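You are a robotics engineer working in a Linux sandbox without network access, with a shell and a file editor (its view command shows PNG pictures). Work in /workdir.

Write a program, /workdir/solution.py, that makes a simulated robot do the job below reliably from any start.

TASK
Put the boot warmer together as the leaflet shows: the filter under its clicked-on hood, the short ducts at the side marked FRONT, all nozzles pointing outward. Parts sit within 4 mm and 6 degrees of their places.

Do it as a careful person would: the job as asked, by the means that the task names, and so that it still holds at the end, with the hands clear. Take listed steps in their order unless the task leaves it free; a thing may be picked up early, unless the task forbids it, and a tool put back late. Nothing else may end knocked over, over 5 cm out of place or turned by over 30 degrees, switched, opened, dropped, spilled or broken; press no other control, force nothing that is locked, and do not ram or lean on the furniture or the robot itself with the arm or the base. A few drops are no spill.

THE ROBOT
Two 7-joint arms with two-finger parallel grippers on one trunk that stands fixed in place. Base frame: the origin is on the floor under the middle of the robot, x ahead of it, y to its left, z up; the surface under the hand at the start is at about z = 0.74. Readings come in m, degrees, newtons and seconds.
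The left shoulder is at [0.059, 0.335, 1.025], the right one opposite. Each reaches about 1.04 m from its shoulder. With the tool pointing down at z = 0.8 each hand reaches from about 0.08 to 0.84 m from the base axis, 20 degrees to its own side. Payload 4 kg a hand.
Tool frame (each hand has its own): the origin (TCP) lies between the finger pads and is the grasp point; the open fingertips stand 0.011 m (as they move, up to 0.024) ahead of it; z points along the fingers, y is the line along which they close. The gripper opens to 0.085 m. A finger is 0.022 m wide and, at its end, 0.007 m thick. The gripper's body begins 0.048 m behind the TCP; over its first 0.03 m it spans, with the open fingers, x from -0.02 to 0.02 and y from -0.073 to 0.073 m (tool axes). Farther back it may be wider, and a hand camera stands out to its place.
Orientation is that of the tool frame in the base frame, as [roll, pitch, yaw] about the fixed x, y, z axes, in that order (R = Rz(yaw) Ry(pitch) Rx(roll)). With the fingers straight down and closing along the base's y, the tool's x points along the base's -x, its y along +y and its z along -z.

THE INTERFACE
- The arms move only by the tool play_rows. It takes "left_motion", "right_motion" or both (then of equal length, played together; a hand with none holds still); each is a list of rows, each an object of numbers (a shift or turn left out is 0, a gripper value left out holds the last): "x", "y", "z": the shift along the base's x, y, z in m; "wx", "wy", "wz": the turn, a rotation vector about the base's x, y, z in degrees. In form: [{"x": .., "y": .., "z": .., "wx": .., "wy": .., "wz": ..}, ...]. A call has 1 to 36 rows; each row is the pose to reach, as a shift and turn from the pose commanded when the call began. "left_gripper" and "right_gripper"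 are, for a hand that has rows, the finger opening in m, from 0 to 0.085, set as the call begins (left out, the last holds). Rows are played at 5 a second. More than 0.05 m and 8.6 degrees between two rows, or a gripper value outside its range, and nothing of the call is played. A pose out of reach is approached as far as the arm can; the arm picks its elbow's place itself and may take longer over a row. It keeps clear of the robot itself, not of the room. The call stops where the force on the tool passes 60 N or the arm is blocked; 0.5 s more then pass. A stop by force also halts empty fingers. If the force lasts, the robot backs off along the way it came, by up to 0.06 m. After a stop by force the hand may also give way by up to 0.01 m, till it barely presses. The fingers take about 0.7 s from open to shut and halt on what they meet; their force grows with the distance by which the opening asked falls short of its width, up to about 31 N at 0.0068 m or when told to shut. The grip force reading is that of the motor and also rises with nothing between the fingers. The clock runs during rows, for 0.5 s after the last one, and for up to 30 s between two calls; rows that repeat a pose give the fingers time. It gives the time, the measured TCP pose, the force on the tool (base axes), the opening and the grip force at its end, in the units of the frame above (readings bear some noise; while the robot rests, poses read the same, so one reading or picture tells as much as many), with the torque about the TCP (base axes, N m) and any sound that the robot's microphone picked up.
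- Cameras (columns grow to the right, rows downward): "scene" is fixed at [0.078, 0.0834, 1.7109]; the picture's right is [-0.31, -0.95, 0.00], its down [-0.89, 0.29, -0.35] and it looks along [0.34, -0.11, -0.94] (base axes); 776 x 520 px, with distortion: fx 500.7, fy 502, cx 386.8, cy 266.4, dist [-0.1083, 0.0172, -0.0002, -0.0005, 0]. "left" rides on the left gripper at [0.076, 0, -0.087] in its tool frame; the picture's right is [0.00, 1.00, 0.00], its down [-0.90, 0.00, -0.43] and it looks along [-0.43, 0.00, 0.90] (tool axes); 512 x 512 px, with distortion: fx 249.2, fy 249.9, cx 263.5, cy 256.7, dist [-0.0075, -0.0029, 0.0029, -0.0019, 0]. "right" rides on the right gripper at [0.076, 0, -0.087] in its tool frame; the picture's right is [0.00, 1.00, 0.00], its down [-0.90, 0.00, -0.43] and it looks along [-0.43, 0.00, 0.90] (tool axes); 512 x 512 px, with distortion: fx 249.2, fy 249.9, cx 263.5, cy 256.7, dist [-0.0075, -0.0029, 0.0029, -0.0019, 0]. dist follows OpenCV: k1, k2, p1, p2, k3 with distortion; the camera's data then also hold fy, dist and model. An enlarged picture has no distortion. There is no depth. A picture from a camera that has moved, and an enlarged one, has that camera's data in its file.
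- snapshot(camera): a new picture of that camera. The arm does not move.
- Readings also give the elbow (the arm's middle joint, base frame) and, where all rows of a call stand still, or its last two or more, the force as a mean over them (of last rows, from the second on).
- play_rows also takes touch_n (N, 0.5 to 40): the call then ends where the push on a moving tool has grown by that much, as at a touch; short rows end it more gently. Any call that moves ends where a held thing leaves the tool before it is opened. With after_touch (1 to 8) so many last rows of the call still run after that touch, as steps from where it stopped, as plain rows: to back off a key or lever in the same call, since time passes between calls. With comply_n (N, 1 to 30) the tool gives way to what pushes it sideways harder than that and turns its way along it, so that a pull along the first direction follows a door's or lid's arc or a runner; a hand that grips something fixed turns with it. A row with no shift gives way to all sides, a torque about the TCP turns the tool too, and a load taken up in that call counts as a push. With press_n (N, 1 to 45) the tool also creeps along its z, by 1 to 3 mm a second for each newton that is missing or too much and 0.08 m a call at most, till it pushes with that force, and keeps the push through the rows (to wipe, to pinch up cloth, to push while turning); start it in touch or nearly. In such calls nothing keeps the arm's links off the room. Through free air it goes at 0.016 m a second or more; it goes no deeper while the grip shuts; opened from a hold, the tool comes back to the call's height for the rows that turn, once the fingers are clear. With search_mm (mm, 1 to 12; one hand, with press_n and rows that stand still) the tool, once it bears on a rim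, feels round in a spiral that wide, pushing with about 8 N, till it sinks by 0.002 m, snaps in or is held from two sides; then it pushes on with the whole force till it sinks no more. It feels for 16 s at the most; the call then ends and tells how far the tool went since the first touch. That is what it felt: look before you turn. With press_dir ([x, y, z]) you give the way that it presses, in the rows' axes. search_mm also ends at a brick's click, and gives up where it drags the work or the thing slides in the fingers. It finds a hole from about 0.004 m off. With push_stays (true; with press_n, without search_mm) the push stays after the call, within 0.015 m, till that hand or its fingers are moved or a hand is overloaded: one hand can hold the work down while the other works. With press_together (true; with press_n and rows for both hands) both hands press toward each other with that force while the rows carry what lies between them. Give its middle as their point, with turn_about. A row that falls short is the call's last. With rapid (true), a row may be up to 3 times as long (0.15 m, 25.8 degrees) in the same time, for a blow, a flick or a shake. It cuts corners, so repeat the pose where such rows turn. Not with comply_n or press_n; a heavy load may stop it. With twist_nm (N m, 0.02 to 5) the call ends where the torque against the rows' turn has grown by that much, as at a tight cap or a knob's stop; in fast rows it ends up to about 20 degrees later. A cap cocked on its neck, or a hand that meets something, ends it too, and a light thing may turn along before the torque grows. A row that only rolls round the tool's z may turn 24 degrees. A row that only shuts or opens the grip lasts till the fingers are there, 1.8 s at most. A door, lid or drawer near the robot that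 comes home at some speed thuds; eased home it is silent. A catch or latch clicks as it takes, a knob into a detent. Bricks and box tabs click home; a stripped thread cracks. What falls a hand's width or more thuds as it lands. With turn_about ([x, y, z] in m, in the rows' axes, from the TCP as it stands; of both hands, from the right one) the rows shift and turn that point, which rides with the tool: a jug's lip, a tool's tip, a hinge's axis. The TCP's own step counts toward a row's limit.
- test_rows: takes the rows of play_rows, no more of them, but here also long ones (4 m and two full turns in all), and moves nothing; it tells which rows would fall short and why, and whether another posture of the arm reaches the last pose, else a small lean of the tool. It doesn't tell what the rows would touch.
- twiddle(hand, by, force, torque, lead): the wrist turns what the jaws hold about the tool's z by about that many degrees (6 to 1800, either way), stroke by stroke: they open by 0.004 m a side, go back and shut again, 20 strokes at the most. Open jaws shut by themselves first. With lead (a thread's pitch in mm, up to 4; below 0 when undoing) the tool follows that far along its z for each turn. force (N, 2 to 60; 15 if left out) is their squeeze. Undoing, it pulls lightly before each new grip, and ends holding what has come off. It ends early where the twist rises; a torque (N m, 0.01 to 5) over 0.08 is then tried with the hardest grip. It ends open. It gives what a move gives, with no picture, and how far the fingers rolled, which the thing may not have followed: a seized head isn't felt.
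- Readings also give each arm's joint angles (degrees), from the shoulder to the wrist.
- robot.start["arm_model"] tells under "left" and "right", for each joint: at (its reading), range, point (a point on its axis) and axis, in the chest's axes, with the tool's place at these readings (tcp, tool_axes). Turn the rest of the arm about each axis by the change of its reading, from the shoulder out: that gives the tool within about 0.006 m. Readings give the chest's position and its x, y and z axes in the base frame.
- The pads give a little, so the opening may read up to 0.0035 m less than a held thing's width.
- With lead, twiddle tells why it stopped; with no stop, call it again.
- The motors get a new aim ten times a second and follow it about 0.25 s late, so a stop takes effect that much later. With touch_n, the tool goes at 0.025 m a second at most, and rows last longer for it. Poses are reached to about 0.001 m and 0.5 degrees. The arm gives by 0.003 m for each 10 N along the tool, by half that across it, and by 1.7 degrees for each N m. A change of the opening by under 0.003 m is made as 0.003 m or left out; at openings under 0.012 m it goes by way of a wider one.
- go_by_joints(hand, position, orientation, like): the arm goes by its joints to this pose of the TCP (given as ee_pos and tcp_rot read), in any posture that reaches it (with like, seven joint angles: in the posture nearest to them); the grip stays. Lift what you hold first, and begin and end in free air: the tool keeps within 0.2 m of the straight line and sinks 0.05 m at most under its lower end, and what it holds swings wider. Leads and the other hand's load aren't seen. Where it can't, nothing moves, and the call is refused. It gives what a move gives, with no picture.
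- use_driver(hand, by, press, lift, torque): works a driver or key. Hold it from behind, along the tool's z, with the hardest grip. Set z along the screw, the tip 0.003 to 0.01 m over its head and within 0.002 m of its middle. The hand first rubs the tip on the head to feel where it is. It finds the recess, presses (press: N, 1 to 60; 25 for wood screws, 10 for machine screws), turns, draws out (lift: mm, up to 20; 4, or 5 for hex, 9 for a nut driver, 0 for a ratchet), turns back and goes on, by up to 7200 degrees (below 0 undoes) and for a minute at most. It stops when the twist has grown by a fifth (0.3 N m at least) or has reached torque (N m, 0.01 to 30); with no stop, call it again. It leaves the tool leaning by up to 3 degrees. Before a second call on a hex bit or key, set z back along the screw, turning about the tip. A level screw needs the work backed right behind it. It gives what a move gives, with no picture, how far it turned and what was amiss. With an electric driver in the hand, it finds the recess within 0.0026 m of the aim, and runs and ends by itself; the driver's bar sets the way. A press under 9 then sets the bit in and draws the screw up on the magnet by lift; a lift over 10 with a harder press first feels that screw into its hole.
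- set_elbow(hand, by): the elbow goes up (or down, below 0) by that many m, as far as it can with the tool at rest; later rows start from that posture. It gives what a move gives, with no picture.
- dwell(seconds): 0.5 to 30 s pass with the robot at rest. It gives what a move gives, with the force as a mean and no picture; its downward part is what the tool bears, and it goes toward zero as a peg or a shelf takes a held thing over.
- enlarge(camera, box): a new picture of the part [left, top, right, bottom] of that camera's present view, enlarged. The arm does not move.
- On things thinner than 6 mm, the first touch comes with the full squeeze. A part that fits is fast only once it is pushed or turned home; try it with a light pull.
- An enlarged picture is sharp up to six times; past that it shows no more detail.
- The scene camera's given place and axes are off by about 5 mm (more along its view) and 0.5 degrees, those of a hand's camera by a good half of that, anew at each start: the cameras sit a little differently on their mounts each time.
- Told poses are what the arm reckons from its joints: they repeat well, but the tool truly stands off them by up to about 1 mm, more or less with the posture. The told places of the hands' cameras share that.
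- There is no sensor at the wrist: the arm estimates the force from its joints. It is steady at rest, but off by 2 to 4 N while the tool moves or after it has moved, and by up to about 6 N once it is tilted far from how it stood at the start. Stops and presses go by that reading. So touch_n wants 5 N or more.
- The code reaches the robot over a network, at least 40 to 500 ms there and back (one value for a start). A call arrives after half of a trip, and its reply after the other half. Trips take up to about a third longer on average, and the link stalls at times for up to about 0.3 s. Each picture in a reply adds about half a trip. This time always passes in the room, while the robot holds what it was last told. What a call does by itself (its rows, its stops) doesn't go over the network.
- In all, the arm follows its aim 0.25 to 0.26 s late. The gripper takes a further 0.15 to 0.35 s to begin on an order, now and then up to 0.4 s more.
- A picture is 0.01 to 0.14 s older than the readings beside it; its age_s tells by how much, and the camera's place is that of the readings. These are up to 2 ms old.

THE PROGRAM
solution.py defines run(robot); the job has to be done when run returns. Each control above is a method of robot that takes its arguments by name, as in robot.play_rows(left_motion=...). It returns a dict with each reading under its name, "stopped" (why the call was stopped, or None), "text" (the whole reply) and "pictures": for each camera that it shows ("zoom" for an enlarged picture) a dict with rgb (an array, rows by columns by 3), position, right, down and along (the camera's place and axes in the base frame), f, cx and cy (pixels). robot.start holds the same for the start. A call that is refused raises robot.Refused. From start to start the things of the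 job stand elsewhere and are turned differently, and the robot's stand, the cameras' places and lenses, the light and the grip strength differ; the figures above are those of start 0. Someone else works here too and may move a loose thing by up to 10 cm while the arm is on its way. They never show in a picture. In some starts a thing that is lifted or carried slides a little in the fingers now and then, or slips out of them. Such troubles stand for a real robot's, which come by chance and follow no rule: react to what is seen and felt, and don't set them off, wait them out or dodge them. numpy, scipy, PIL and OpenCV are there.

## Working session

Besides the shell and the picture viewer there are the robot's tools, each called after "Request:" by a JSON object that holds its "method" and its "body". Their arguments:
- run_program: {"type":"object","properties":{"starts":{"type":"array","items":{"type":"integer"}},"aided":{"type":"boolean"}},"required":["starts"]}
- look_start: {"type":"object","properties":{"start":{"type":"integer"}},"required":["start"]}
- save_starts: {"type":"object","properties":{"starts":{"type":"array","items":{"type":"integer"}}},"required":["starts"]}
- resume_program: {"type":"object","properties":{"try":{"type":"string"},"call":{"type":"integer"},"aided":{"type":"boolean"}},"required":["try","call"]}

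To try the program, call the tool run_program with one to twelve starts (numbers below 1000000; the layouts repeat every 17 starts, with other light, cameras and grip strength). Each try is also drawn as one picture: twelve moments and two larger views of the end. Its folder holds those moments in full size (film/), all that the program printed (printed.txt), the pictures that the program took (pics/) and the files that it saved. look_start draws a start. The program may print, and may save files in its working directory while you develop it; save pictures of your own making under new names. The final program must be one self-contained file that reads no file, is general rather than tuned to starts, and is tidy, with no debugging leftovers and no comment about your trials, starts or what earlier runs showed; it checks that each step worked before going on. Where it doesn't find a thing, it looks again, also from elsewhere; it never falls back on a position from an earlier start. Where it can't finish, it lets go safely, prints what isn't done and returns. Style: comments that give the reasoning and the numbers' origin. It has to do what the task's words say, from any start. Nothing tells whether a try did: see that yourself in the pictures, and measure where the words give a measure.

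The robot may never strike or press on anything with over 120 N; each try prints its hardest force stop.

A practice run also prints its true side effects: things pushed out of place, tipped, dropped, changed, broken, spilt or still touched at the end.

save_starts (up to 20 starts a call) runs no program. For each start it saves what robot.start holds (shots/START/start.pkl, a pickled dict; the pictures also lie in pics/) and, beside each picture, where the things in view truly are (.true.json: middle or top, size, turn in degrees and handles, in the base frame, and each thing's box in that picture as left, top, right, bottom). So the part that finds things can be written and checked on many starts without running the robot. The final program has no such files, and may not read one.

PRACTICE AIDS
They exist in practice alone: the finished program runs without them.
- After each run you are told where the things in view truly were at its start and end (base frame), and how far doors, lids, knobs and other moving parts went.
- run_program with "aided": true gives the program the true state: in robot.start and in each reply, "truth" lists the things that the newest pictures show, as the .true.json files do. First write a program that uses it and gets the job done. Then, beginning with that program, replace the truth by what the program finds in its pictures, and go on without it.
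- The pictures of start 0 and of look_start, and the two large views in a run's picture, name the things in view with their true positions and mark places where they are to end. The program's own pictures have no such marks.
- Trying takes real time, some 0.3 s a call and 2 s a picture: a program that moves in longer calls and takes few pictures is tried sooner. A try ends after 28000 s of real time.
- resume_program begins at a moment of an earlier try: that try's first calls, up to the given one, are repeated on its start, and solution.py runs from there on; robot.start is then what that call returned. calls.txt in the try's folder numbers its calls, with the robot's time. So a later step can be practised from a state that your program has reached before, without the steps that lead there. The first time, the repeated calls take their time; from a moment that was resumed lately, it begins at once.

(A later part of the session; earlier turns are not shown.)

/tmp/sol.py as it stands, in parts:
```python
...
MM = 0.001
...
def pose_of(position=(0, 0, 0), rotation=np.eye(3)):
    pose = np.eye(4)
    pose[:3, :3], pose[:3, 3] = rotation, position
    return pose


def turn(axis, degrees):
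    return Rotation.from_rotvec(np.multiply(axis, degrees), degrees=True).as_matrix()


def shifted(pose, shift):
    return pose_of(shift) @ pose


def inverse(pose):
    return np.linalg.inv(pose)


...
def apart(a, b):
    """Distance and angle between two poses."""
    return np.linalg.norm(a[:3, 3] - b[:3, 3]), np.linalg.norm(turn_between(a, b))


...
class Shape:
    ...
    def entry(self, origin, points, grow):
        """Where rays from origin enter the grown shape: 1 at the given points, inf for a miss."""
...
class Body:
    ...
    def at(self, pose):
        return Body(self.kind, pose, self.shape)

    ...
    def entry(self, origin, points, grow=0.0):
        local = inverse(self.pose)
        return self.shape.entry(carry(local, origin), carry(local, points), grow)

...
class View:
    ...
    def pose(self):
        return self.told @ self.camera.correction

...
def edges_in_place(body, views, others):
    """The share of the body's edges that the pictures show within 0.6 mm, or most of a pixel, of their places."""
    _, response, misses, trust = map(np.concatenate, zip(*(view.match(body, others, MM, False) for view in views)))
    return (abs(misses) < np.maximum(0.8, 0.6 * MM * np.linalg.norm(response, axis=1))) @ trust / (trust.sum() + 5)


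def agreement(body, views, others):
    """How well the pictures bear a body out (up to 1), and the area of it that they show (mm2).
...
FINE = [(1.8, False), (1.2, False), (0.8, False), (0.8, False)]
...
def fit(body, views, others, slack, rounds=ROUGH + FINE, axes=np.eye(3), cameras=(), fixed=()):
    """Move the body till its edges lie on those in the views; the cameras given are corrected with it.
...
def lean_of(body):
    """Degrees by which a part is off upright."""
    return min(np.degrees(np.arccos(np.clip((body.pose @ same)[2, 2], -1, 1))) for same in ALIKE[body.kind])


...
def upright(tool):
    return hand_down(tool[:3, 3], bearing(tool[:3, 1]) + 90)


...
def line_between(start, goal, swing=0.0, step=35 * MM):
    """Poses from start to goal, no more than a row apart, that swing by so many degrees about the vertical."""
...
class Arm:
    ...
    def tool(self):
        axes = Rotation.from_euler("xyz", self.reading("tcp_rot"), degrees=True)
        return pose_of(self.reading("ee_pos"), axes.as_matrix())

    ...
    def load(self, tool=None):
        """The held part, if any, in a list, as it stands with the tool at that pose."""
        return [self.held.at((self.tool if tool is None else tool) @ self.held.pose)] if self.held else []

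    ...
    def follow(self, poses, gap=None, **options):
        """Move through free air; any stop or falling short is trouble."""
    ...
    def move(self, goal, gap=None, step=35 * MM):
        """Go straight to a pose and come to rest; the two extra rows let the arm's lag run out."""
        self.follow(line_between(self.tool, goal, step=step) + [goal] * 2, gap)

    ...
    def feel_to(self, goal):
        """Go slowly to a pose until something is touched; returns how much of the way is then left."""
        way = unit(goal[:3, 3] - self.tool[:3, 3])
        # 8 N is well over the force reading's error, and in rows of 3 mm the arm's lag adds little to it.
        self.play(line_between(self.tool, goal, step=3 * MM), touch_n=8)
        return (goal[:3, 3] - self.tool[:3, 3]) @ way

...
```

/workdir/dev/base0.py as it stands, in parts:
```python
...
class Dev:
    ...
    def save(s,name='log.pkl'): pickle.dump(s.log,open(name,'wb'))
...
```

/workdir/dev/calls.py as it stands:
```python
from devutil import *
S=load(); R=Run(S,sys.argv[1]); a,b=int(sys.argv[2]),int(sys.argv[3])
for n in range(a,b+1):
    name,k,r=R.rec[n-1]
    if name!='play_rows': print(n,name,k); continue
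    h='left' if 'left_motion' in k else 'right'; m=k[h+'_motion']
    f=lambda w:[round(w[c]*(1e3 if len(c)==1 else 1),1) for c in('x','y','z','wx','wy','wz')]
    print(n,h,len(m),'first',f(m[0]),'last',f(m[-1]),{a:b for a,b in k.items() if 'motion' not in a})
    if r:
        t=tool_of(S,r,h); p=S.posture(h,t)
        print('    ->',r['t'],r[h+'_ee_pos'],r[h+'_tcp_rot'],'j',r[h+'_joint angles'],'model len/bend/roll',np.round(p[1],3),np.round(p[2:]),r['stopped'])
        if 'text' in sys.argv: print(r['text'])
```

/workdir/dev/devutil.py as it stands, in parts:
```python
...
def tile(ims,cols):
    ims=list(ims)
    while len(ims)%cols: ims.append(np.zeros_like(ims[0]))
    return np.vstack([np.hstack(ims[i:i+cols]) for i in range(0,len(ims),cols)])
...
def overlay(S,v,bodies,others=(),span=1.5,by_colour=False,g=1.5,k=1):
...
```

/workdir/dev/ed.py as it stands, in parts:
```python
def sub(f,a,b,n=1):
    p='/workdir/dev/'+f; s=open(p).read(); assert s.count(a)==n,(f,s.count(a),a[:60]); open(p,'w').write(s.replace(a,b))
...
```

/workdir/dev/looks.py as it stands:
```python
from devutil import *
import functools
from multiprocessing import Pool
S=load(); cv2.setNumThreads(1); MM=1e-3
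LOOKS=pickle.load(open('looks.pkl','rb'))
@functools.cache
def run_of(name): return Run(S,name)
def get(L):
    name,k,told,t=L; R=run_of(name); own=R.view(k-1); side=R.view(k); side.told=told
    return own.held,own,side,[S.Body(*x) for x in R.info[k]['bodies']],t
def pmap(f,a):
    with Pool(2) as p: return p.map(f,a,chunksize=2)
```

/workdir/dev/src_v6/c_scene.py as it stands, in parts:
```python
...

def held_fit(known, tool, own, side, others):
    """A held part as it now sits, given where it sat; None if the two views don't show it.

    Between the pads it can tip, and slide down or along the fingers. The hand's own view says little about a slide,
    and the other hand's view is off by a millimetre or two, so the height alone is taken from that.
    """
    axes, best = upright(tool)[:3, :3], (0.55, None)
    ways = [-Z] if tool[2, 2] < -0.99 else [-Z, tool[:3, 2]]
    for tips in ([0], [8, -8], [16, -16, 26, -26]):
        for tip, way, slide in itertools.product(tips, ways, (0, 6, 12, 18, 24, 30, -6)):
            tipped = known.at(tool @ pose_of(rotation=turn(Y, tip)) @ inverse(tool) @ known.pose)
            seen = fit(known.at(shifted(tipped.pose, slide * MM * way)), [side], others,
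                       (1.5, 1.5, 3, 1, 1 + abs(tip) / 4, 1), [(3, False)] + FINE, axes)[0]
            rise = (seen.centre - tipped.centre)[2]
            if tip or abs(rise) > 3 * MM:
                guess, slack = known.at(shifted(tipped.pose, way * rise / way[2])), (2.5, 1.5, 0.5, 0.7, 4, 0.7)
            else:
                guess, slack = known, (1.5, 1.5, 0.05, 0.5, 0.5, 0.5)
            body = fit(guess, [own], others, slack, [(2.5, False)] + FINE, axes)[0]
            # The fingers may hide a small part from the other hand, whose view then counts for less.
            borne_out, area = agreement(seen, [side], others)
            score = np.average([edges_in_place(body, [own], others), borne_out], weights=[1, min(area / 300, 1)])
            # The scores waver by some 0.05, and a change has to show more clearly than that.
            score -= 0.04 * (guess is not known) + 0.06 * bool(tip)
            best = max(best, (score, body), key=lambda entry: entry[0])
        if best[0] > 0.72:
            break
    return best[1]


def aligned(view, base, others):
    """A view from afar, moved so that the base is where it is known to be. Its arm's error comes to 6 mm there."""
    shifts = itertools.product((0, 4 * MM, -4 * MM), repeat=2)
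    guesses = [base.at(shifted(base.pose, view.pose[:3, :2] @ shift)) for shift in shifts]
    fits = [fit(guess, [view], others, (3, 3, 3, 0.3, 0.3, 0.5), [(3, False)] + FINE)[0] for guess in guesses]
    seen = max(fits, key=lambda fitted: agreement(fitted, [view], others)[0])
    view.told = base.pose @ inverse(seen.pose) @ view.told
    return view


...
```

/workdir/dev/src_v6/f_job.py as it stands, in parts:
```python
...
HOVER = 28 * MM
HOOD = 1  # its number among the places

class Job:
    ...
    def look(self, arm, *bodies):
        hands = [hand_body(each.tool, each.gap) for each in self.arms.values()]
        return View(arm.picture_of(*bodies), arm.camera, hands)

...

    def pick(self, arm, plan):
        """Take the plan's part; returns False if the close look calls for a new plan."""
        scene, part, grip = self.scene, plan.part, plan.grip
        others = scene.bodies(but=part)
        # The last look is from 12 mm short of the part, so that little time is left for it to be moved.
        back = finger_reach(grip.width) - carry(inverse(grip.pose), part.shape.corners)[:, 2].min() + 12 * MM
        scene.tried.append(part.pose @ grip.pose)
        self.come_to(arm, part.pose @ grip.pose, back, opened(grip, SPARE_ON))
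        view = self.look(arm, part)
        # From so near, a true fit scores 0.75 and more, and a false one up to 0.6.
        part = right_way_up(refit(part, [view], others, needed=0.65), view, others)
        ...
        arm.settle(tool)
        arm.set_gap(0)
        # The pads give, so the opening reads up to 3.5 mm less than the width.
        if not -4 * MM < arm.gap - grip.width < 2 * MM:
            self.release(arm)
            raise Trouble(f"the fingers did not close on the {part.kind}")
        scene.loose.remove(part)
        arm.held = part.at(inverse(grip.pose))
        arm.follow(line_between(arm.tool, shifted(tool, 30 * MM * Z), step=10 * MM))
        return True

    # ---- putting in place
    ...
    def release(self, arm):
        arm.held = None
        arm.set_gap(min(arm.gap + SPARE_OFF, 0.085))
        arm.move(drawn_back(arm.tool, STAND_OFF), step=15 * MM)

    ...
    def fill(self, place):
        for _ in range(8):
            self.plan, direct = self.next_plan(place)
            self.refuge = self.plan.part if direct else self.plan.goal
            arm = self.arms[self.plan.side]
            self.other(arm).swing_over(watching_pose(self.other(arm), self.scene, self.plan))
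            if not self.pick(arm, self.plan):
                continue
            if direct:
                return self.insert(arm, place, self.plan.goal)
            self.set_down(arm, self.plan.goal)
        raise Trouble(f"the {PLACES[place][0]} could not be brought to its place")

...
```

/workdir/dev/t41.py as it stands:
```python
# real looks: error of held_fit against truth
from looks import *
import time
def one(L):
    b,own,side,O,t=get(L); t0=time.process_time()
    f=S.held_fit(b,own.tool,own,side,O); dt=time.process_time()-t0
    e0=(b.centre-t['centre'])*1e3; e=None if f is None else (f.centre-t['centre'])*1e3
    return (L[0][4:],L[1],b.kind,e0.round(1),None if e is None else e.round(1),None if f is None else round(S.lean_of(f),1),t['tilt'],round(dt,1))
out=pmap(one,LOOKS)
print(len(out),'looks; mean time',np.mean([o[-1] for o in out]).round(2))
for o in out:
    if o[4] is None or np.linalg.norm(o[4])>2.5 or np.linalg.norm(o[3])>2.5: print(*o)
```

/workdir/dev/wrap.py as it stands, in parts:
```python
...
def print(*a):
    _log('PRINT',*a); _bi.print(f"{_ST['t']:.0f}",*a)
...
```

```bash
cd /workdir/dev && cat > t42.py <<'E'
from looks import *
def one(L):
    b,own,side,O,t=get(L); tool=own.tool; axes=S.upright(tool)[:3,:3]
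    e0=(b.centre-t['centre'])*1e3
    if abs(e0[2])>6: return None
    seen=S.fit(b,[side],O,(1.5,1.5,3,1,1,1),[(3,False)]+S.FINE,axes)[0]
    f=S.fit(b,[own],O,(1.5,1.5,.05,.5,.5,.5),[(2.5,False)]+S.FINE,axes)[0]
    g=S.fit(b,[own],O,(1.5,1.5,3,.5,2,.5),[(2.5,False)]+S.FINE,axes)[0]
    return (b.kind[:5],round(-e0[2],1),t['tilt'],'rise',round((seen.centre-b.centre)[2]*1e3,1),'own',((f.centre-b.centre)@axes*1e3).round(1)[:2],round(S.apart(f.pose,b.pose)[1],1),round(S.edges_in_place(f,[own],O),2),'free',round((g.centre-b.centre)[2]*1e3,1),round(S.edges_in_place(g,[own],O),2))
out=[o for o in pmap(one,LOOKS) if o]
for o in sorted(out,key=lambda o:o[1]):
    if o[1]<-1.3 or abs(o[4])>1.7 or abs(o[6][0])>1.0 or o[7]>1.3: print(*o)
n=[o for o in out if o[1]>-1.3]
print('no slide: z',np.mean([o[1] for o in n]).round(2),np.std([o[1] for o in n]).round(2),'rise-z',np.mean([o[4]-o[1] for o in n]).round(2),np.std([o[4]-o[1] for o in n]).round(2),'free-z',np.mean([o[10]-o[1] for o in n]).round(2),np.std([o[10]-o[1] for o in n]).round(2))
E
OMP_NUM_THREADS=1 python3 t42.py
```

```text
short -5.7 4 rise -2.4 own [1.7 0.2] 0.0 0.3 free -4.1 0.63
nozzl -4.8 2 rise -4.1 own [1.6 0.5] 0.1 0.51 free -6.2 0.86
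nozzl -4.3 2 rise -4.2 own [2.8 0.5] 0.4 0.51 free -6.2 0.81
nozzl -4.1 3 rise -3.7 own [ 2.4 -0.6] 0.3 0.54 free -5.6 0.88
nozzl -3.7 2 rise -3.4 own [0.8 0.3] 0.3 0.56 free -3.6 0.89
hood -2.9 0 rise 0.5 own [ 2.2 -0.3] 2.0 0.81 free -3.4 0.96
long  -2.9 0 rise -2.6 own [ 1.3 -0.2] 0.5 0.71 free -2.6 0.89
hood -2.8 0 rise -2.6 own [ 0.7 -0.3] 1.4 0.87 free -2.2 0.95
short -1.8 0 rise -1.3 own [ 0.7 -0.5] 0.4 0.89 free 0.1 0.9
short -1.5 1 rise -1.8 own [1.1 0.1] 0.4 0.85 free -0.3 0.88
short -0.9 0 rise -1.2 own [1.3 0.5] 0.3 0.75 free -0.8 0.87
short -0.8 0 rise -0.2 own [1.3 0.1] 0.2 0.77 free -0.3 0.79
long  -0.8 0 rise -0.5 own [1.1 0.2] 0.4 0.78 free -0.5 0.87
long  -0.7 1 rise -0.8 own [ 1.1 -0.3] 0.8 0.85 free 0.7 0.72
nozzl 0.1 0 rise 2.1 own [ 0.  -0.2] 0.3 0.75 free -0.3 0.8
short 0.2 0 rise 0.5 own [ 1.3 -0.2] 0.2 0.82 free -0.3 0.83
nozzl 0.6 0 rise -1.8 own [-0.5  0.1] 0.4 0.86 free -0.4 0.84
nozzl 1.1 0 rise 0.8 own [-1.7 -0.3] 0.1 0.89 free 1.2 0.87
hood 1.4 0 rise 1.1 own [-1.4 -0.3] 0.4 0.94 free 1.0 0.93
no slide: z 0.06 0.55 rise-z -0.28 0.57 free-z -0.37 1.16
```

```bash
cd /workdir/dev && python3 - <<'E'
from ed import *
s=open('src/c_scene.py').read()
a=s.index('def held_fit('); b=s.index('def aligned(')
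new='''def tipped(body, tool, angle):
    """A held part, turned about the line between the pads."""
    return body.at(tool @ pose_of(rotation=turn(Y, angle)) @ inverse(tool) @ body.pose)


def held_fit(known, tool, own, side, others):
    """A held part as it now sits, given where it sat; None if the two views don't show it.

    Between the pads it can tip, and slide down or along the fingers. The hand's own view says little about a slide,
    and the other hand's view is off by a millimetre or two, so the height alone is taken from that.
    """
    axes, best = upright(tool)[:3, :3], (0.55, None)
    ways = [-Z] if tool[2, 2] < -0.99 else [-Z, tool[:3, 2]]
    for tips in ([0], [4, -4, 8, -8], [13, -13, 18, -18, 25, -25]):
        for tip, way, slide in itertools.product(tips, ways, range(-5, 36, 5)):
            start = tipped(known, tool, tip)
            seen = fit(start.at(shifted(start.pose, slide * MM * way)), [side], others,
                       (1.5, 1.5, 3, 1, 1 + abs(tip) / 4, 1), [(3, False)] + FINE, axes)[0]
            rise = (seen.centre - start.centre)[2]
            borne_out, area = agreement(seen, [side], others)
            # The scores waver by some 0.05, so a change has to show more clearly than that.
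            guesses = [(start.at(shifted(start.pose, way * rise / way[2])), (2.5, 1.5, 1, 0.7, 4, 0.7), 0.05)]
            if not tip and abs(rise) < 3 * MM:
                guesses.append((known, (1.5, 1.5, 0.05, 0.5, 0.5, 0.5), 0))
            for guess, slack, doubt in guesses:
                body = fit(guess, [own], others, slack, [(3.5, False)] * bool(tip) + [(2.5, False)] + FINE, axes)[0]
                # The fingers may hide a small part from the other hand, whose view then counts for less.
                score = np.average([edges_in_place(body, [own], others), borne_out], weights=[1, min(area / 300, 1)])
                best = max(best, (score - doubt - abs(tip) / 300, body), key=lambda entry: entry[0])
        if best[0] > 0.72:
            break
    return best[1]


'''
open('src/c_scene.py','w').write(s[:a]+new+s[b:])
E
OMP_NUM_THREADS=1 python3 t41.py
```

```text
115 looks; mean time 0.44
start43 60 short duct [ 0.6 -0.4  5.7] [0.4 1.1 1.3] 4.3 4 0.6
start43 83 nozzle [-1.2 -0.6  3.7] [-0.  -0.2 -0.1] 2.2 2 0.3
start43 97 nozzle [-1.3 -0.3 28.6] [-0.4  0.4 -1.4] 1.1 1 0.6
start46 48 hood [ 0.3 -0.   2.9] [ 0.2 -0.6 -0.5] 0.3 0 0.3
start46 93 long duct [ 1.4  7.6 19.6] [0.  0.2 0.9] 3.8 4 3.6
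start46 96 long duct [ 3.   6.5 -9.8] [ 1.6  2.2 -4.8] 1.1 4 3.3
start46 148 nozzle [0.3 0.4 8.7] [-0.   0.7 -0.5] 4.5 4 0.2
start46 158 nozzle [-0.2 -0.2  4.1] [-0.4 -0.  -1. ] 2.9 3 0.2
start51 39 long duct [ -3.5 -13.5  28. ] [-0.  -0.   0.4] 16.8 17 3.4
start51 53 long duct [-1.2 -0.2 27.1] [-0.8 -0.   0.1] 1.4 1 1.6
start51 74 long duct [-0.   0.4  2.9] [0.1 0.1 0.4] 0.3 0 0.3
start51 95 nozzle [-0.4  1.2  4.8] [-0.5 -0.1 -0.7] 3.1 2 0.2
start51 98 nozzle [-0.6 -0.6  4.3] [-0.7 -0.8 -1.2] 2.5 2 0.2
start55 32 hood [ 0.2 -0.2  2.8] [0.9 0.2 2.7] 1.5 0 0.3
start55 81 nozzle [-1.4 -0.  -0.5] [-1.7  0.4 -1.9] 0.2 0 0.3
```

```bash
cd /workdir/dev && cat > t43.py <<'E'
from looks import *
def one(L):
    b,own,side,O,t=get(L); tool=own.tool; axes=S.upright(tool)[:3,:3]
    e0=(b.centre-t['centre'])*1e3
    if abs(e0[2])>2: return None
    f=S.fit(b,[own],O,(1.5,1.5,.05,.5,.5,.5),[(2.5,False)]+S.FINE,axes)[0]
    g=S.held_fit(b,tool,own,side,O)
    if g is None: return (L[0],L[1],None)
    if np.allclose(f.pose,g.pose): return None
    return (L[0][9:],L[1],b.kind,'tilt',t['tilt'],round(S.lean_of(f),1),round(S.lean_of(g),1),'still err',((f.centre-t['centre'])*1e3).round(1),'new err',((g.centre-t['centre'])*1e3).round(1),'foot moves',((g.pose-f.pose)[:3,3]*1e3).round(1))
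for o in pmap(one,LOOKS):
    if o: print(*o)
E
OMP_NUM_THREADS=1 python3 t43.py
```

```text
43 53 short duct tilt 0 0.3 0.3 still err [ 0.9  1.2 -0.6] new err [0.1 0.6 0.3] foot moves [-0.8 -0.8  0.9]
44 53 short duct tilt 0 0.5 0.4 still err [-0.4  0.6  0.9] new err [0.4 0.2 0.1] foot moves [ 0.9 -0.5 -0.8]
45 49 long duct tilt 0 0.2 0.5 still err [-1.8  0.3  0.4] new err [-1.8  0.2 -1.6] foot moves [ 0.3  0.2 -2. ]
45 84 nozzle tilt 0 0.1 1.1 still err [-0.4  1.  -0. ] new err [-1.1 -0.  -2.2] foot moves [-0.1 -0.5 -1.9]
46 185 nozzle tilt 1 0.3 1.9 still err [ 0.7 -1.   0.5] new err [ 0.7 -1.3  0.8] foot moves [-0.5  0.9  0.1]
48 39 long duct tilt 1 0.7 0.7 still err [ 1.7  0.5 -1. ] new err [ 1.4 -0.1  0.9] foot moves [-0.   0.   1.8]
48 94 nozzle tilt 0 1.1 2.0 still err [-0.8 -1.7  0.7] new err [ 0.4 -0.5 -1.3] foot moves [ 3.   2.8 -2.6]
48 97 nozzle tilt 1 0.7 3.1 still err [-2.1 -1.7  0.8] new err [-0.6 -0.3 -1.2] foot moves [ 3.6  3.5 -2.7]
49 76 short duct tilt 0 0.3 0.3 still err [-0.9 -0.  -0.1] new err [-0.1 -0.1  0.8] foot moves [ 0.9 -0.   0.9]
51 81 short duct tilt 0 0.6 0.1 still err [ 0.2  0.4 -0.1] new err [ 0.2 -0.   1.2] foot moves [ 0.1 -0.1  1.2]
55 81 nozzle tilt 0 0.3 0.2 still err [-1.2  0.4 -0.6] new err [-1.7  0.4 -1.9] foot moves [-0.4  0.  -1.4]
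55 88 nozzle tilt 0 0.2 0.7 still err [-0.3 -0.2 -0.1] new err [-0.2 -0.2  0.7] foot moves [-0.5 -0.1  1. ]
57 60 short duct tilt 0 0.2 0.2 still err [-0.2  0.2  0.8] new err [-0.4  0.1  1.4] foot moves [-0.2 -0.   0.5]
57 74 nozzle tilt 0 0.2 0.3 still err [ 0.2  0.4 -0.5] new err [-0.1  0.3  0.2] foot moves [-0.1 -0.1  0.7]
```

```bash
cd /workdir/dev && cat > t44.py <<'E'
from looks import *
ims=[]
for L in LOOKS:
    if (L[0][9:],L[1]) in [('48',94),('48',97)]:
        b,own,side,O,t=get(L); tool=own.tool; axes=S.upright(tool)[:3,:3]
        f=S.fit(b,[own],O,(1.5,1.5,.05,.5,.5,.5),[(2.5,False)]+S.FINE,axes)[0]
        g=S.held_fit(b,tool,own,side,O)
        print(t,[round(S.edges_in_place(x,[own],O),2) for x in (f,g)],tool[2,2])
        ims+=[cv2.resize(overlay(S,v,[x],O),(500,500)) for v,x in ((own,f),(own,g),(side,f))]
save(tile(ims,3))
E
OMP_NUM_THREADS=1 python3 t44.py; tail -22 ../runs/018_start48/log.txt | cut -c1-200
```

```text
{'name': 'orange nozzle', 'centre': [0.68, 0.064, 0.917], 'size': [0.033, 0.068, 0.088], 'yaw': 133.0, 'tilt': 0, 'foot_top_z': [0.873, 0.961]} [np.float64(0.66), np.float64(0.9)] -0.985107825747849
{'name': 'orange nozzle', 'centre': [0.681, 0.064, 0.917], 'size': [0.033, 0.068, 0.088], 'yaw': 133.0, 'tilt': 1, 'foot_top_z': [0.873, 0.962]} [np.float64(0.69), np.float64(0.88)] -0.9816256883443445
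[ 672.6 c335 p84]   feel -1.1 F [-1.1, -2.1, 2.1]
[ 678.3 c339 p84]   gap 32.4
[ 686.7 c344 p86]   refit base [0.4, 0.1, 0.0] 0.1 [0.93, 0.94, 0.95] vs truth [0.4, 0.3, 2.1] yaw -0.7 lean 0.1/0
[ 686.7 c345 p87]   held [-0.9, -0.3, 0.0] turn [-0.2, -0.0, 0.1] n 3 0.86 [0.91, 0.55] vs truth [1.1, 0.2, -1.0] yaw 0.5 lean 0.3/0
[ 696.1 c349 p87]   feel 5.8 F [-0.9, -3.0, 1.7]
[ 699.3 c353 p89]   seated? nozzle 0.88 ([0.3, -0.4, -0.3], 0.5) vs truth [1.5, 0.7, -0.1] yaw -0.2 lean 0.1/0
[ 699.3 c353 p89] PLAN place 9 nozzle direct right w 32.6 tilt -10 -10 from [694.0, -76.0, 784.0] lean 0 to [680.0, 63.0, 874.0] lean 0 real 630
[ 713.1 c357 p89]   swing left [ 40. -12.  72. 128. -53.  56. -70.] [-135.   11. -105.  126.  -55.   55.  -71.]
[ 732.6 c363 p91]   refit nozzle [0.2, -0.6, -0.0] 0.6 [0.82, 0.82, 0.82] vs truth [1.3, -1.0, -0.2] yaw -0.8 lean 0.0/0
[ 741.0 c367 p91]   feel 0.1 F [0.8, 1.1, -0.9]
[ 746.8 c371 p91]   gap 32.4
[ 752.7 c375 p93]   refit base [0.0, 0.4, -0.0] 0.0 [0.82, 0.73, 0.72] vs truth [0.4, 0.7, 2.1] yaw -0.7 lean 0.1/0
[ 752.7 c376 p94]   held [-0.6, 0.3, -0.1] turn [0.0, -0.9, 0.1] n 7 0.92 [0.94, 0.93] vs truth [-0.7, -1.6, 0.7] yaw 0.4 lean 1.0/0
[ 761.3 c380 p94]   feel 22.3 F [0.0, -1.3, -0.3]
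[ 762.5 c383 p96]   refit base [-0.5, 0.2, -0.0] 0.0 [0.83, 0.75, 0.75] vs truth [-0.1, 0.9, 2.1] yaw -0.7 lean 0.1/0
[ 762.5 c384 p97]   held [-0.9, -0.3, -0.2] turn [-0.0, -0.7, 0.1] n 7 0.93 [0.91, 0.91] vs truth [-2.1, -1.7, 0.8] yaw 0.3 lean 0.7/1
[ 769.8 c387 p97]   feel 22.2 F [0.9, 0.5, -0.1]
[ 777.2 c388 p97]    play {'press_n': 10, 'press_dir': [0, 0, -1], 'search_mm': 3} z [669.4, 51.1, 892.4] F [0.0, 0.9, -1.4] stopped in row 4 (right hand): it sank and bears again, or is held from two
[ 780.5 c392 p99]   seated? nozzle 0.82 ([-0.3, -0.5, -1.3], 0.8) vs truth [0.5, -0.5, -0.1] yaw -0.7 lean 0.1/0
[ 855.7 c422 p107] SCENE 6 views; base [597.3, 73.1, 770.0] 133.4 seated [0, 1, 2, 3, 4, 5, 6, 7, 8, 9] [-0.0, 0.79, 0.8, 0.82, 0.74, 0.78, 0.85, 0.87, 0.88, 0.88] loose 
[ 855.7 c422 p107] PRINT The boot warmer is put together.
[ 855.7 c422 p107] END real 758
```

View /tmp/m.png

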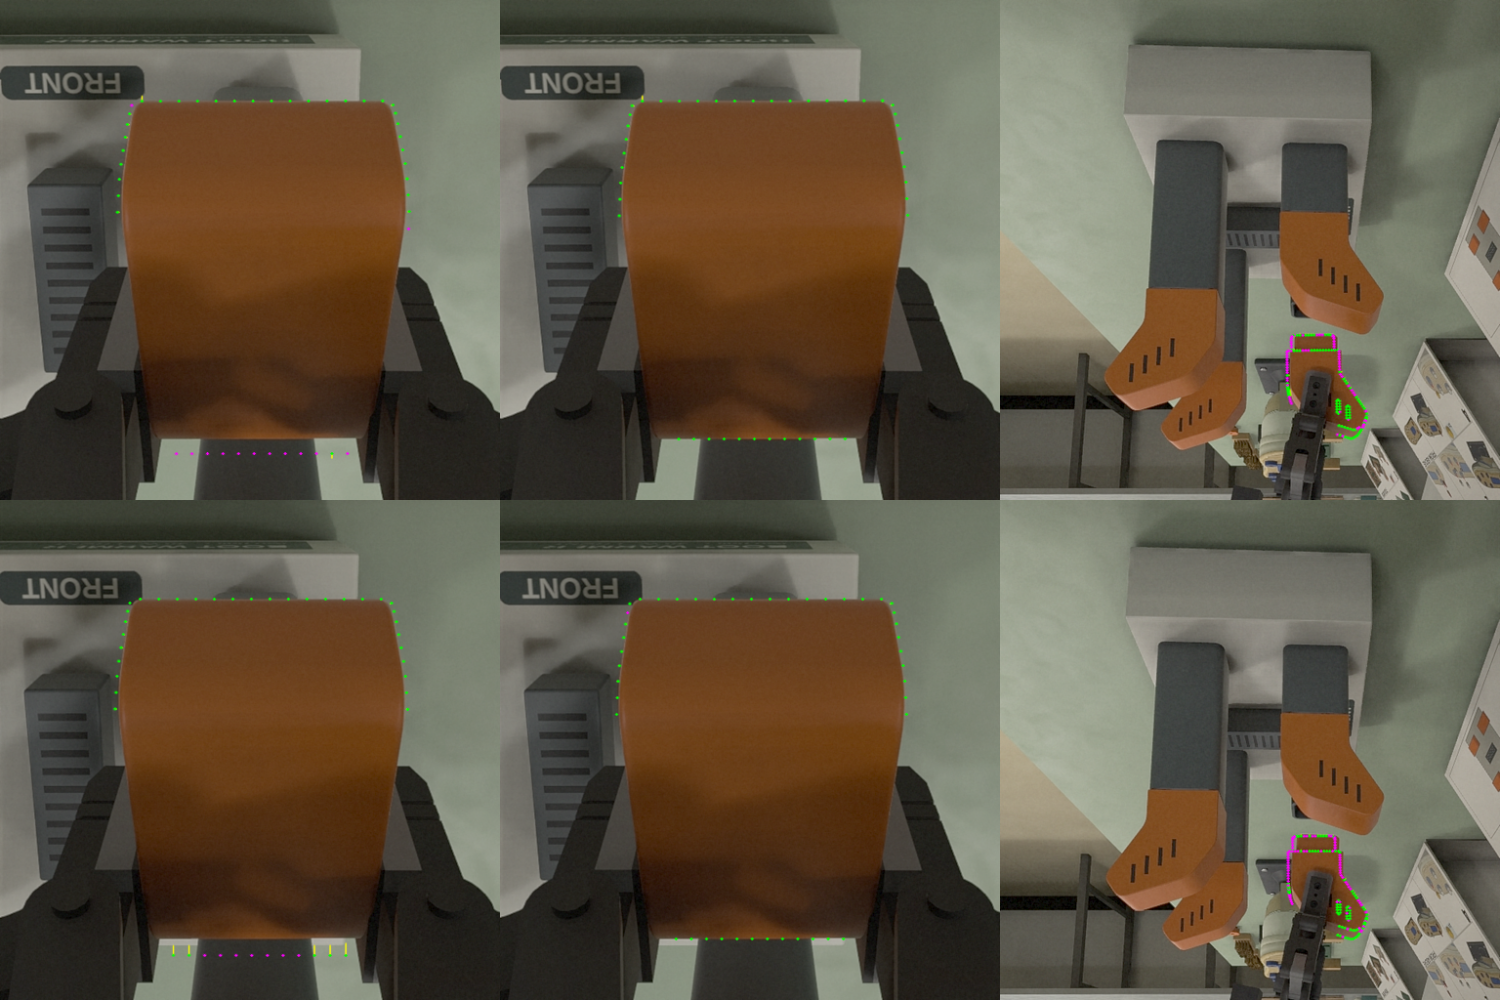

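```bash
cd /workdir/dev && cat > t45.py <<'E'
from looks import *
import copy
def joint(guess,own,side,O,axes,slack,ms):
    v=copy.copy(side); v.told=side.pose; v.camera=copy.copy(side.camera); v.camera.error=np.zeros(6)
    old=S.MOUNT_SLACK; S.MOUNT_SLACK=ms
    r=S.fit(guess,[own,v],O,slack,[(3.5,False),(2.5,False)]+S.FINE,axes,cameras=[v.camera])[0]; S.MOUNT_SLACK=old
    return r
V=[(1,.3,1,.01,.01,.01),(.5,.3,.5,.01,.01,.01),(.3,.15,.3,.01,.01,.01),(1,.7,1,.01,.01,.01),(.01,.01,.01,.01,.01,.01)]
def one(L):
    b,own,side,O,t=get(L); tool=own.tool; axes=S.upright(tool)[:3,:3]
    e0=(b.centre-t['centre'])*1e3
    if abs(e0[2])>1.2 or t['tilt']: return None
    f=S.fit(b,[own],O,(1.5,1.5,.05,.5,.5,.5),[(2.5,False)]+S.FINE,axes)[0]
    seen=S.fit(b,[side],O,(1.5,1.5,3,1,1,1),[(3,False)]+S.FINE,axes)[0]
    rise=(seen.centre-b.centre)[2]; guess=b.at(S.shifted(b.pose,rise*S.Z))
    G=[S.fit(guess,[own],O,(2.5,1.5,z,.7,4,.7),[(2.5,False)]+S.FINE,axes)[0] for z in (.5,1)]
    G+=[joint(guess,own,side,O,axes,(2.5,1.5,3,.7,4,.7),ms) for ms in V]
    if (L[0][9:],L[1])==('48',94): print([((g.pose-f.pose)[:3,3]*1e3).round(1).tolist() for g in G]); return None
    return b.kind,[(g.pose-f.pose)[:3,3]@axes*1e3 for g in G],(seen.centre-f.centre)@side.pose[:3,:3]*1e3
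out=[o for o in pmap(one,LOOKS) if o]
print('side offset',np.mean([o[2] for o in out],0).round(2),np.std([o[2] for o in out],0).round(2))
for k in ('filter','hood','long duct','short duct','nozzle'):
    A=np.array([o[1] for o in out if o[0]==k]); print(k,len(A))
    for i,n in enumerate('xyz'): print('  ',n,'rms',np.sqrt((A[...,i]**2).mean(0)).round(2),'max',abs(A[...,i]).max(0).round(1))
E
OMP_NUM_THREADS=1 python3 t45.py
```

```text
[[3.1, 3.0, -2.5], [3.0, 2.8, -2.6], [3.3, 2.1, -2.6], [3.0, 2.3, -2.6], [2.8, 2.7, -2.6], [3.1, 2.1, -2.6], [2.8, 2.7, -2.6]]
side offset [-0.13 -0.15  0.34] [0.57 0.56 0.55]
filter 4
   x rms [0.28 0.28 0.23 0.23 0.29 0.24 0.37] max [0.5 0.4 0.4 0.4 0.6 0.4 0.7]
   y rms [0.04 0.02 0.09 0.09 0.1  0.06 0.12] max [0.1 0.  0.1 0.1 0.2 0.1 0.2]
   z rms [0.41 0.41 0.36 0.36 0.45 0.37 0.55] max [0.6 0.6 0.6 0.6 0.9 0.5 1. ]
hood 8
   x rms [0.57 0.61 0.58 0.56 0.53 0.61 0.56] max [1.  1.  0.9 0.9 0.9 1.  1. ]
   y rms [0.07 0.08 0.09 0.08 0.02 0.09 0.08] max [0.2 0.2 0.2 0.2 0.  0.2 0.2]
   z rms [0.73 0.78 0.74 0.7  0.65 0.77 0.73] max [1.5 1.6 1.4 1.3 1.2 1.5 1.6]
long duct 12
   x rms [0.17 0.17 0.19 0.2  0.2  0.21 0.21] max [0.4 0.4 0.4 0.4 0.4 0.5 0.4]
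   y rms [0.03 0.04 0.04 0.05 0.05 0.04 0.07] max [0.1 0.1 0.1 0.1 0.1 0.1 0.2]
   z rms [0.63 0.68 0.65 0.64 0.62 0.72 0.6 ] max [1.9 2.  1.8 1.8 1.7 1.9 1.7]
short duct 17
   x rms [0.61 0.61 0.48 0.53 0.52 0.61 0.51] max [1.3 1.4 1.  1.1 1.  1.2 1. ]
   y rms [0.11 0.11 0.12 0.12 0.1  0.12 0.12] max [0.3 0.3 0.3 0.3 0.3 0.3 0.3]
   z rms [0.65 0.86 0.81 0.8  0.65 0.86 0.76] max [1.2 2.  1.9 1.8 1.2 1.9 1.7]
nozzle 29
   x rms [0.51 0.28 0.31 0.4  0.49 0.3  0.53] max [2.2 0.6 0.8 1.6 2.2 0.7 2.3]
   y rms [0.08 0.07 0.25 0.2  0.12 0.1  0.24] max [0.3 0.3 1.3 1.  0.3 0.2 0.9]
   z rms [0.73 0.79 0.68 0.64 0.63 0.78 0.64] max [1.8 1.9 1.5 1.6 1.8 1.9 1.9]
```

```bash
cd /workdir/dev && python3 calls.py 018_start48 376 389 | cut -c1-190
```

```text
376 enlarge {'camera': 'left', 'box': [116, 49, 336, 269]}
377 right 3 first [0.3, 0.8, 0.0, 0.8, -0.8, -0.1] last [0.3, 0.8, 0.0, 0.8, -0.8, -0.1] {}
    -> 755.5 [0.6711, 0.0561, 0.9351] [-180.0, -11.1, 43.5] j [29.4, 56.8, -6.3, 36.7, 3.3, 75.9, 10.6] model len/bend/roll 0.701 [[ 27.  58. -17.  35.  13.  77.   7.]] None
378 right 3 first [0.2, -0.3, -0.1, -0.1, 0.0, -0.1] last [0.2, -0.3, -0.1, -0.1, 0.0, -0.1] {}
    -> 756.7 [0.6711, 0.0561, 0.935] [-180.0, -11.0, 43.5] j [29.4, 56.8, -6.3, 36.7, 3.3, 75.9, 10.6] model len/bend/roll 0.702 [[ 27.  58. -17.  35.  13.  77.   7.]] None
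379 right 3 first [0.2, -0.3, 0.0, -0.0, -0.1, -0.1] last [0.2, -0.3, 0.0, -0.0, -0.1, -0.1] {}
    -> 758.0 [0.6716, 0.0562, 0.9352] [179.9, -11.1, 43.0] j [29.5, 56.8, -6.1, 36.6, 3.3, 75.9, 10.1] model len/bend/roll 0.702 [[ 27.  58. -17.  35.  13.  77.   6.]] None
380 right 17 first [-0.0, -0.0, -3.0, -0.0, 0.0, 0.0] last [-0.3, -0.4, -50.2, -0.0, 0.1, 0.4] {'touch_n': 8}
    -> 761.3 [0.6719, 0.0551, 0.9073] [179.9, -11.0, 43.5] j [29.2, 57.4, -6.3, 40.4, 3.4, 71.5, 10.6] model len/bend/roll 0.694 [[ 27.  59. -17.  39.  13.  73.   6.]] stopped in row 13 (rig
381 right 3 first [0.0, 0.0, 27.7, 0.0, 0.0, 0.0] last [0.0, 0.0, 27.7, 0.0, 0.0, 0.0] {}
    -> 762.5 [0.6713, 0.0551, 0.9349] [179.9, -11.0, 43.5] j [29.3, 56.7, -6.3, 36.9, 3.3, 75.7, 10.7] model len/bend/roll 0.701 [[ 27.  58. -17.  35.  13.  77.   7.]] None
382 enlarge {'camera': 'right', 'box': [0, 0, 512, 512]}
383 enlarge {'camera': 'right', 'box': [172, 200, 352, 380]}
384 enlarge {'camera': 'left', 'box': [115, 48, 336, 269]}
385 right 3 first [0.3, 1.4, 0.0, 0.5, -0.5, -0.0] last [0.3, 1.4, 0.0, 0.5, -0.5, -0.0] {}
    -> 765.2 [0.6717, 0.0567, 0.9345] [179.7, -11.7, 43.5] j [29.4, 56.2, -6.3, 38.1, 3.4, 74.3, 10.5] model len/bend/roll 0.698 [[ 27.  57. -17.  37.  13.  76.   7.]] None
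386 right 3 first [-0.1, -0.2, 0.4, 0.2, 0.1, 0.0] last [-0.1, -0.2, 0.4, 0.2, 0.1, 0.0] {}
    -> 766.5 [0.6717, 0.0567, 0.935] [179.7, -11.7, 43.5] j [29.4, 56.2, -6.3, 38.0, 3.4, 74.5, 10.5] model len/bend/roll 0.699 [[ 27.  57. -17.  37.  13.  76.   7.]] None
387 right 17 first [-0.0, -0.0, -2.9, 0.0, 0.0, 0.0] last [-0.1, -0.2, -50.1, 0.2, 0.1, 0.0] {'touch_n': 8}
    -> 769.8 [0.6724, 0.0566, 0.9071] [-179.6, -11.9, 43.4] j [28.8, 56.9, -6.7, 41.7, 3.0, 69.9, 10.8] model len/bend/roll 0.691 [[ 26.  58. -17.  40.  13.  71.   7.]] stopped in row 13 (ri
388 right 4 first [0.0, 0.0, 0.0, 0.0, 0.0, 0.0] last [0.0, 0.0, 0.0, 0.0, 0.0, 0.0] {'press_n': 10, 'press_dir': [0, 0, -1], 'search_mm': 3}
    -> 777.2 [0.6694, 0.0511, 0.8924] [-179.6, -11.3, 43.5] j [28.5, 56.9, -6.7, 44.3, 3.1, 67.9, 11.0] model len/bend/roll 0.685 [[ 26.  58. -17.  43.  13.  69.   7.]] stopped in row 4 (rig
389 right 1 first [0.0, 0.0, 0.0, 0.0, 0.0, 0.0] last [0.0, 0.0, 0.0, 0.0, 0.0, 0.0] {'right_gripper': 0.044399999999999995}
    -> 778.5 [0.6694, 0.051, 0.8923] [-179.6, -11.3, 43.5] j [28.5, 56.9, -6.7, 44.3, 3.1, 68.0, 11.0] model len/bend/roll 0.685 [[ 26.  58. -17.  43.  13.  69.   7.]] None
```

```bash
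cd /workdir/dev && python3 - <<'E'
from ed import *
sub('src/c_scene.py','range(-5, 36, 5)','range(-10, 36, 5)')
sub('src/c_scene.py','''def tipped(body, tool, angle):
    """A held part, turned about the line between the pads."""
    return body.at(tool @ pose_of(rotation=turn(Y, angle)) @ inverse(tool) @ body.pose)


''','''def stayed_behind(part, lift, view, others):
    """Whether a part has clearly come up by less than half of the hand's lift, as the fingers slid up on it."""
    fits = [fit(part.at(shifted(part.pose, share * lift * Z)), [view], others, (1.5, 1.5, 2, 1.5, 1.5, 1),
                [(2.5, False)] + FINE)[0] for share in np.linspace(0, 1, 7)]
    scores = [edges_in_place(body, [view], others) for body in fits]
    return max(scores[:3]) > max(0.45, *scores[4:]) + 0.15


''')
sub('src/c_scene.py','''            start = tipped(known, tool, tip)
''','''            start = known.at(tool @ pose_of(rotation=turn(Y, tip)) @ inverse(tool) @ known.pose)
''')
sub('src/f_job.py','''    def pick(self, arm, plan):
        """Take the plan's part; returns False if the close look calls for a new plan."""
''','''    def pick(self, arm, plan, may_regrip):
        """Take the plan's part; returns False if it is still on the table and calls for a new plan."""
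''')
sub('src/f_job.py','''        arm.follow(line_between(arm.tool, shifted(tool, 30 * MM * Z), step=10 * MM))
        return True
''','''        arm.move(shifted(tool, LIFT * Z), step=10 * MM)
        if may_regrip and stayed_behind(part, LIFT, self.look(arm, part, *arm.load()), others):
            # Carried by its rim it would swing or fall. The grip's place was not at fault, and may be used again.
            arm.feel_to(tool)
            self.release(arm)
            scene.loose.append(part)
            scene.tried.pop()
            return False
        return True
''')
sub('src/f_job.py','''HOOD = 1  # its''','''# The first, slow part of a lift, after which the hold is checked.
LIFT = 30 * MM
HOOD = 1  # its''')
sub('src/f_job.py','''        for _ in range(8):
            self.plan, direct''','''        for attempt in range(10):
            self.plan, direct''')
sub('src/f_job.py','self.pick(arm, self.plan):','self.pick(arm, self.plan, may_regrip=attempt < 4):')
E
cat wrap.py
```

```text
# ================= development logging (not part of the final program) =================
import pickle as _pk, time as _tm, traceback as _tb, builtins as _bi
_LOG=open('log.txt','w'); _REC=[]; _T0=_tm.time(); _ST={'t':0,'truth':None,'pic':0}
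_KIND={'boot warmer base':'base','long air duct':'long duct','short air duct':'short duct','orange nozzle':'nozzle','charcoal filter':'filter','filter hood':'hood'}
def _log(*a):
    _LOG.write(f"[{_ST['t']:6.1f} c{len(_REC)} p{_ST['pic']}] "+' '.join(str(x) for x in a)+'\n'); _LOG.flush()
def print(*a):
    _log('PRINT',*a); _bi.print(f"{_ST['t']:.0f}",*a)
def _r(v,k=1e3,d=1): return np.round(np.asarray(v,float)*k,d).tolist()
def _vs(b):
    T=[t for t in _ST['truth'] or [] if _KIND.get(t['name'])==b.kind]
    if not T: return ''
    t=min(T,key=lambda t:np.linalg.norm(np.array(t['centre'])-b.centre))
    return f"vs truth {_r(b.centre-t['centre'])} yaw {(bearing(b.pose[:3,0])-t['yaw']+90)%180-90:.1f} lean {lean_of(b):.1f}/{t['tilt']}"
class _Robot:
    def __init__(s,r): s._r=r; s.start=r.start; s.Refused=r.Refused
    def __getattr__(s,name):
        f=getattr(s._r,name)
        def call(**k):
            try: r=f(**k)
            except s.Refused as e:
                _log('REFUSED',name,e); _REC.append((name,k,None)); raise
            _ST['t']=r.get('t',_ST['t'])
            if r.get('truth'): _ST['truth']=r['truth']+[t for t in _ST['truth'] or [] if not any(u['name']==t['name'] and np.linalg.norm(np.subtract(u['centre'],t['centre']))<.03 for u in r['truth'])][:15]
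            q={a:b for a,b in r.items() if a!='pictures'}
            if r.get('pictures'):
                _ST['pic']+=1
                q['pictures']={c:{a:b for a,b in p.items() if a!='rgb'} for c,p in r['pictures'].items()}
            _REC.append((name,k,q))
            if name!='play_rows' and (r.get('heard') or r['stopped']): _log('  ',name,r['stopped'],r.get('heard'))
            if name=='play_rows' and ((r['stopped'] and 'as much as was asked' not in r['stopped']) or r.get('heard') or 'press_n' in k):
                h='left' if 'left_motion' in k else 'right'
                _log('   play',{a:b for a,b in k.items() if 'motion' not in a},'z',_r(r[h+'_ee_pos']),'F',r[h+'_contact_force'],(r['stopped'] or '')[:90],'HEARD '+str(r['heard']) if r.get('heard') else '',[l[:150] for l in r['text'].split('\n') if 'first touch' in l] or '')
            return r
        return call
def _hook(owner,name,after=None,before=None):
    f=owner[name] if isinstance(owner,dict) else getattr(owner,name)
    def g(*a,**k):
        c=before(*a,**k) if before else None
        r=f(*a,**k)
        if after: after(r,c,*a,**k)
        return r
    if isinstance(owner,dict): owner[name]=g
    else: setattr(owner,name,g)
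_SC=[]
_hook(globals(),'agreement',lambda r,c,*a:_SC.append(round(float(r[0]),2)))
def _tilt(t): return int(round(np.degrees(np.arcsin(-t[2,0]))))
_hook(Job,'next_plan',lambda r,c,j,place:_log(f'PLAN place {place}',r[0].part.kind,'direct' if r[1] else 'DETOUR',r[0].side,'w',_r(r[0].grip.width),'tilt',_tilt(r[0].part.pose@r[0].grip.pose),_tilt(r[0].goal.pose@r[0].grip.pose),'from',_r(r[0].part.centre,d=0),f'lean {lean_of(r[0].part):.0f}','to',_r(r[0].goal.centre,d=0),f'lean {lean_of(r[0].goal):.0f}',f'real {_tm.time()-_T0:.0f}'))
def _clr(*a,**k): _SC.clear()
_hook(globals(),'refit',lambda r,c,b,*a,**k:_log('  refit',b.kind,_r(r.centre-b.centre),f'{apart(r.pose,b.pose)[1]:.1f}',_SC[-3:],_vs(r)),_clr)
def _held(r,c,j,arm,v):
    _log('  held',_r(arm.held.centre-c.centre),'turn',_r(turn_between(c.pose,arm.held.pose),1),'n',(len(_SC)-9)//2,max(_SC[:9]),_SC[9:11],_vs(arm.load()[0]))
def _held0(j,arm,v): _SC.clear(); return arm.held
_hook(globals(),'offset',lambda r,c,a,b:_ST.__setitem__('off',(_r(a.centre-b.centre),round(float(r[1]),1))))
_hook(Job,'find_held',_held,_held0)
_hook(Arm,'feel_to',lambda r,c,arm,g:_log('  feel',_r(r),'F',arm.reading('contact_force')))
_hook(Arm,'set_gap',lambda r,c,arm,g:g==0 and _log('  gap',_r(arm.gap)))
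def _sw(r,c,arm,g):
    j=np.array(arm.reading('joint angles')); m=posture(arm.side,arm.tool)[2]
    if abs(j-m).max()>25: _log('  swing',arm.side,j.round(),m.round())
_hook(Arm,'swing_over',_sw)
_hook(Scene,'stray_area',lambda r,c,*a:_log('  stray',int(r)) if r>150 else None)
def _seated(r,c,g,views,o):
    if len(views)<=2: _log('  seated?',g.kind,_SC[-1],_ST['off'],r is not None and _vs(r))
    else: _ST.setdefault('ss',[]).append(_SC[-1] if r else -_SC[-1])
_hook(globals(),'seated_fit',_seated)
_hook(Scene,'__init__',lambda r,c,s,views,far,b,e:_log('SCENE',len(views),'views; base',_r(b.centre),f'{bearing(b.pose[:3,0]):.1f}','seated',sorted(s.seated),_ST['ss'][-10:],'loose',' '.join(f"{p.kind[:2]}{_r(p.centre,d=0)}{int(lean_of(p))}/{float(agreement(p,views,s.bodies(but=p))[0]):.2f}".replace('.0,',',').replace('.0]',']').replace(' ','') for p in s.loose)))
_PADS=[]
_hook(globals(),'line_up_camera',lambda r,c,v,p:_PADS.append((v,p)))
_hook(Job,'calibrate',lambda r,c,j:_log('CAL',[_r(a.camera.error/IN_SI,1,2) for a in j.arms.values()],[round(float(edges_in_place(p,[v],[])),2) for v,p in _PADS[-2:]]))
_hook(globals(),'right_way_up',lambda r,c,p,*a:COLOUR[p.kind]==GREY and _wayup(_SC[-(4 if p.kind=='hood' else 2):]))
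def _wayup(s):
    if max(s[1:])>s[0]-.1: _log('  way up',s)
def _look(r,c,arm,*b):
    j=_ST.get('job'); sc=j and j.scene
    _ST.setdefault('views',{})[_ST['pic']]=dict(side=arm.side,tool=arm.tool,gap=arm.gap,hands=[(a.tool,a.gap) for a in j.arms.values()],error=arm.camera.error.copy(),table=arm.camera.table,held=arm.held and (arm.held.kind,arm.held.pose),loads=[(x.kind,x.pose) for a in j.arms.values() for x in a.load()],bodies=sc and [(x.kind,x.pose) for x in sc.bodies()],seated=sc and list(sc.seated),call=len(_REC))
_hook(Arm,'picture_of',_look)
_CHAOS=None
def _chaos(robot):
    rng=np.random.default_rng(int(abs(robot.start['left_ee_pos'][0])*1e4+robot.start['pictures']['scene']['f']*100)); left=dict(_CHAOS)
    trav=Arm.travel; pick=Job.pick
    def travel(arm,goal,sky):
        k=arm.held and arm.held.kind; j=_ST['job']
        if k and sky.min()<.9 and left.get(k,0)>0 and j.direct_now and rng.uniform()<left[k]:
            left[k]-=1; fol=arm.follow
            def cut(poses,gap=None):
                del arm.follow
                n=max(2,int(len(poses)*rng.uniform(.1,.7))); poses=poses[:n]; t=poses[-1]
                fol(poses+[t]*2)
                tip=t@pose_of(rotation=turn(Y if rng.uniform()<.6 else X,rng.choice([-1,1])*rng.uniform(12,25)))
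                if GRID.headroom(arm.moving(tip),sky)>.01:
                    with contextlib.suppress(Trouble): arm.move(tip)
                arm.held=None; arm.set_gap(.085); _log('CHAOS drop',k,_r(arm.tool[:3,3]))
                raise Trouble('dropped on purpose')
            arm.follow=cut
        return trav(arm,goal,sky)
    def pk(j,arm,plan):
        if left.get('moved',0)>0 and rng.uniform()<.15:
            left['moved']-=1; a=rng.uniform(0,360); d=rng.uniform(.015,.1)*turn(Z,a)@X
            plan.part.pose=shifted(plan.part.pose,d); _log('CHAOS belief',plan.part.kind,_r(d))
        return pick(j,arm,plan)
    _hook(Job,'next_plan',lambda r,c,j,place:setattr(j,'direct_now',r[1]))
    ins=Job.insert; sg=Job.seat_goal; ptc=Arm.press_till_click; fill=Job.fill; ft=Arm.feel_to
    def insert(j,arm,place,goal):
        if place in left.get('base',[]):
            left['base']=[p for p in left['base'] if p!=place]; d=pose_of(rng.uniform(.02,.08)*turn(Z,rng.uniform(0,360))@X)
            j.scene.move_base(j.scene.base.at(d@j.scene.base.pose)); goal=goal.at(d@goal.pose); _log('CHAOS base',_r(d[:3,3]))
        if place==1 and left.get('soft'):
            mode=left['soft']; left['soft']=0; arm.press_till_click=lambda f:_log('CHAOS no press')
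            if mode==2:
                off=pose_of([0.0012*rng.choice([-1,1]),0.0012*rng.choice([-1,1]),0],turn(Z,rng.choice([-1,1])*rng.uniform(.5,1.5))); j.seat_goal=lambda p,l:(lambda g:g.at(g.pose@off))(sg(j,p,l)); _log('CHAOS off',_r(off[:3,3]))
            try: return ins(j,arm,place,goal)
            finally:
                del arm.press_till_click
                if mode==2: del j.seat_goal
        return ins(j,arm,place,goal)
    def fl(j,place):
        if place>left.get('last',99): raise KeyError('enough')
        return fill(j,place)
    if left.get('soft'): left['soft']=int(rng.integers(1,3)) if left['soft']==3 else left['soft']
    Job.insert=insert; Job.fill=fl
    Arm.travel=travel; Job.pick=pk
def run(robot):
    if _CHAOS: _chaos(robot)
    try:
        j=Job(_Robot(robot)); _ST['job']=j; j.assemble()
    except KeyError as e:
        _log(_tb.format_exc()[-100:])
    except Exception:
        _log(_tb.format_exc()); _bi.print(_tb.format_exc()[-600:])
    finally:
        _log('END real',round(_tm.time()-_T0))
        _pk.dump(dict(rec=_REC,views=_ST.get('views'),start={k:v for k,v in robot.start.items() if k!='pictures'}),open('rec.pkl','wb'))
```

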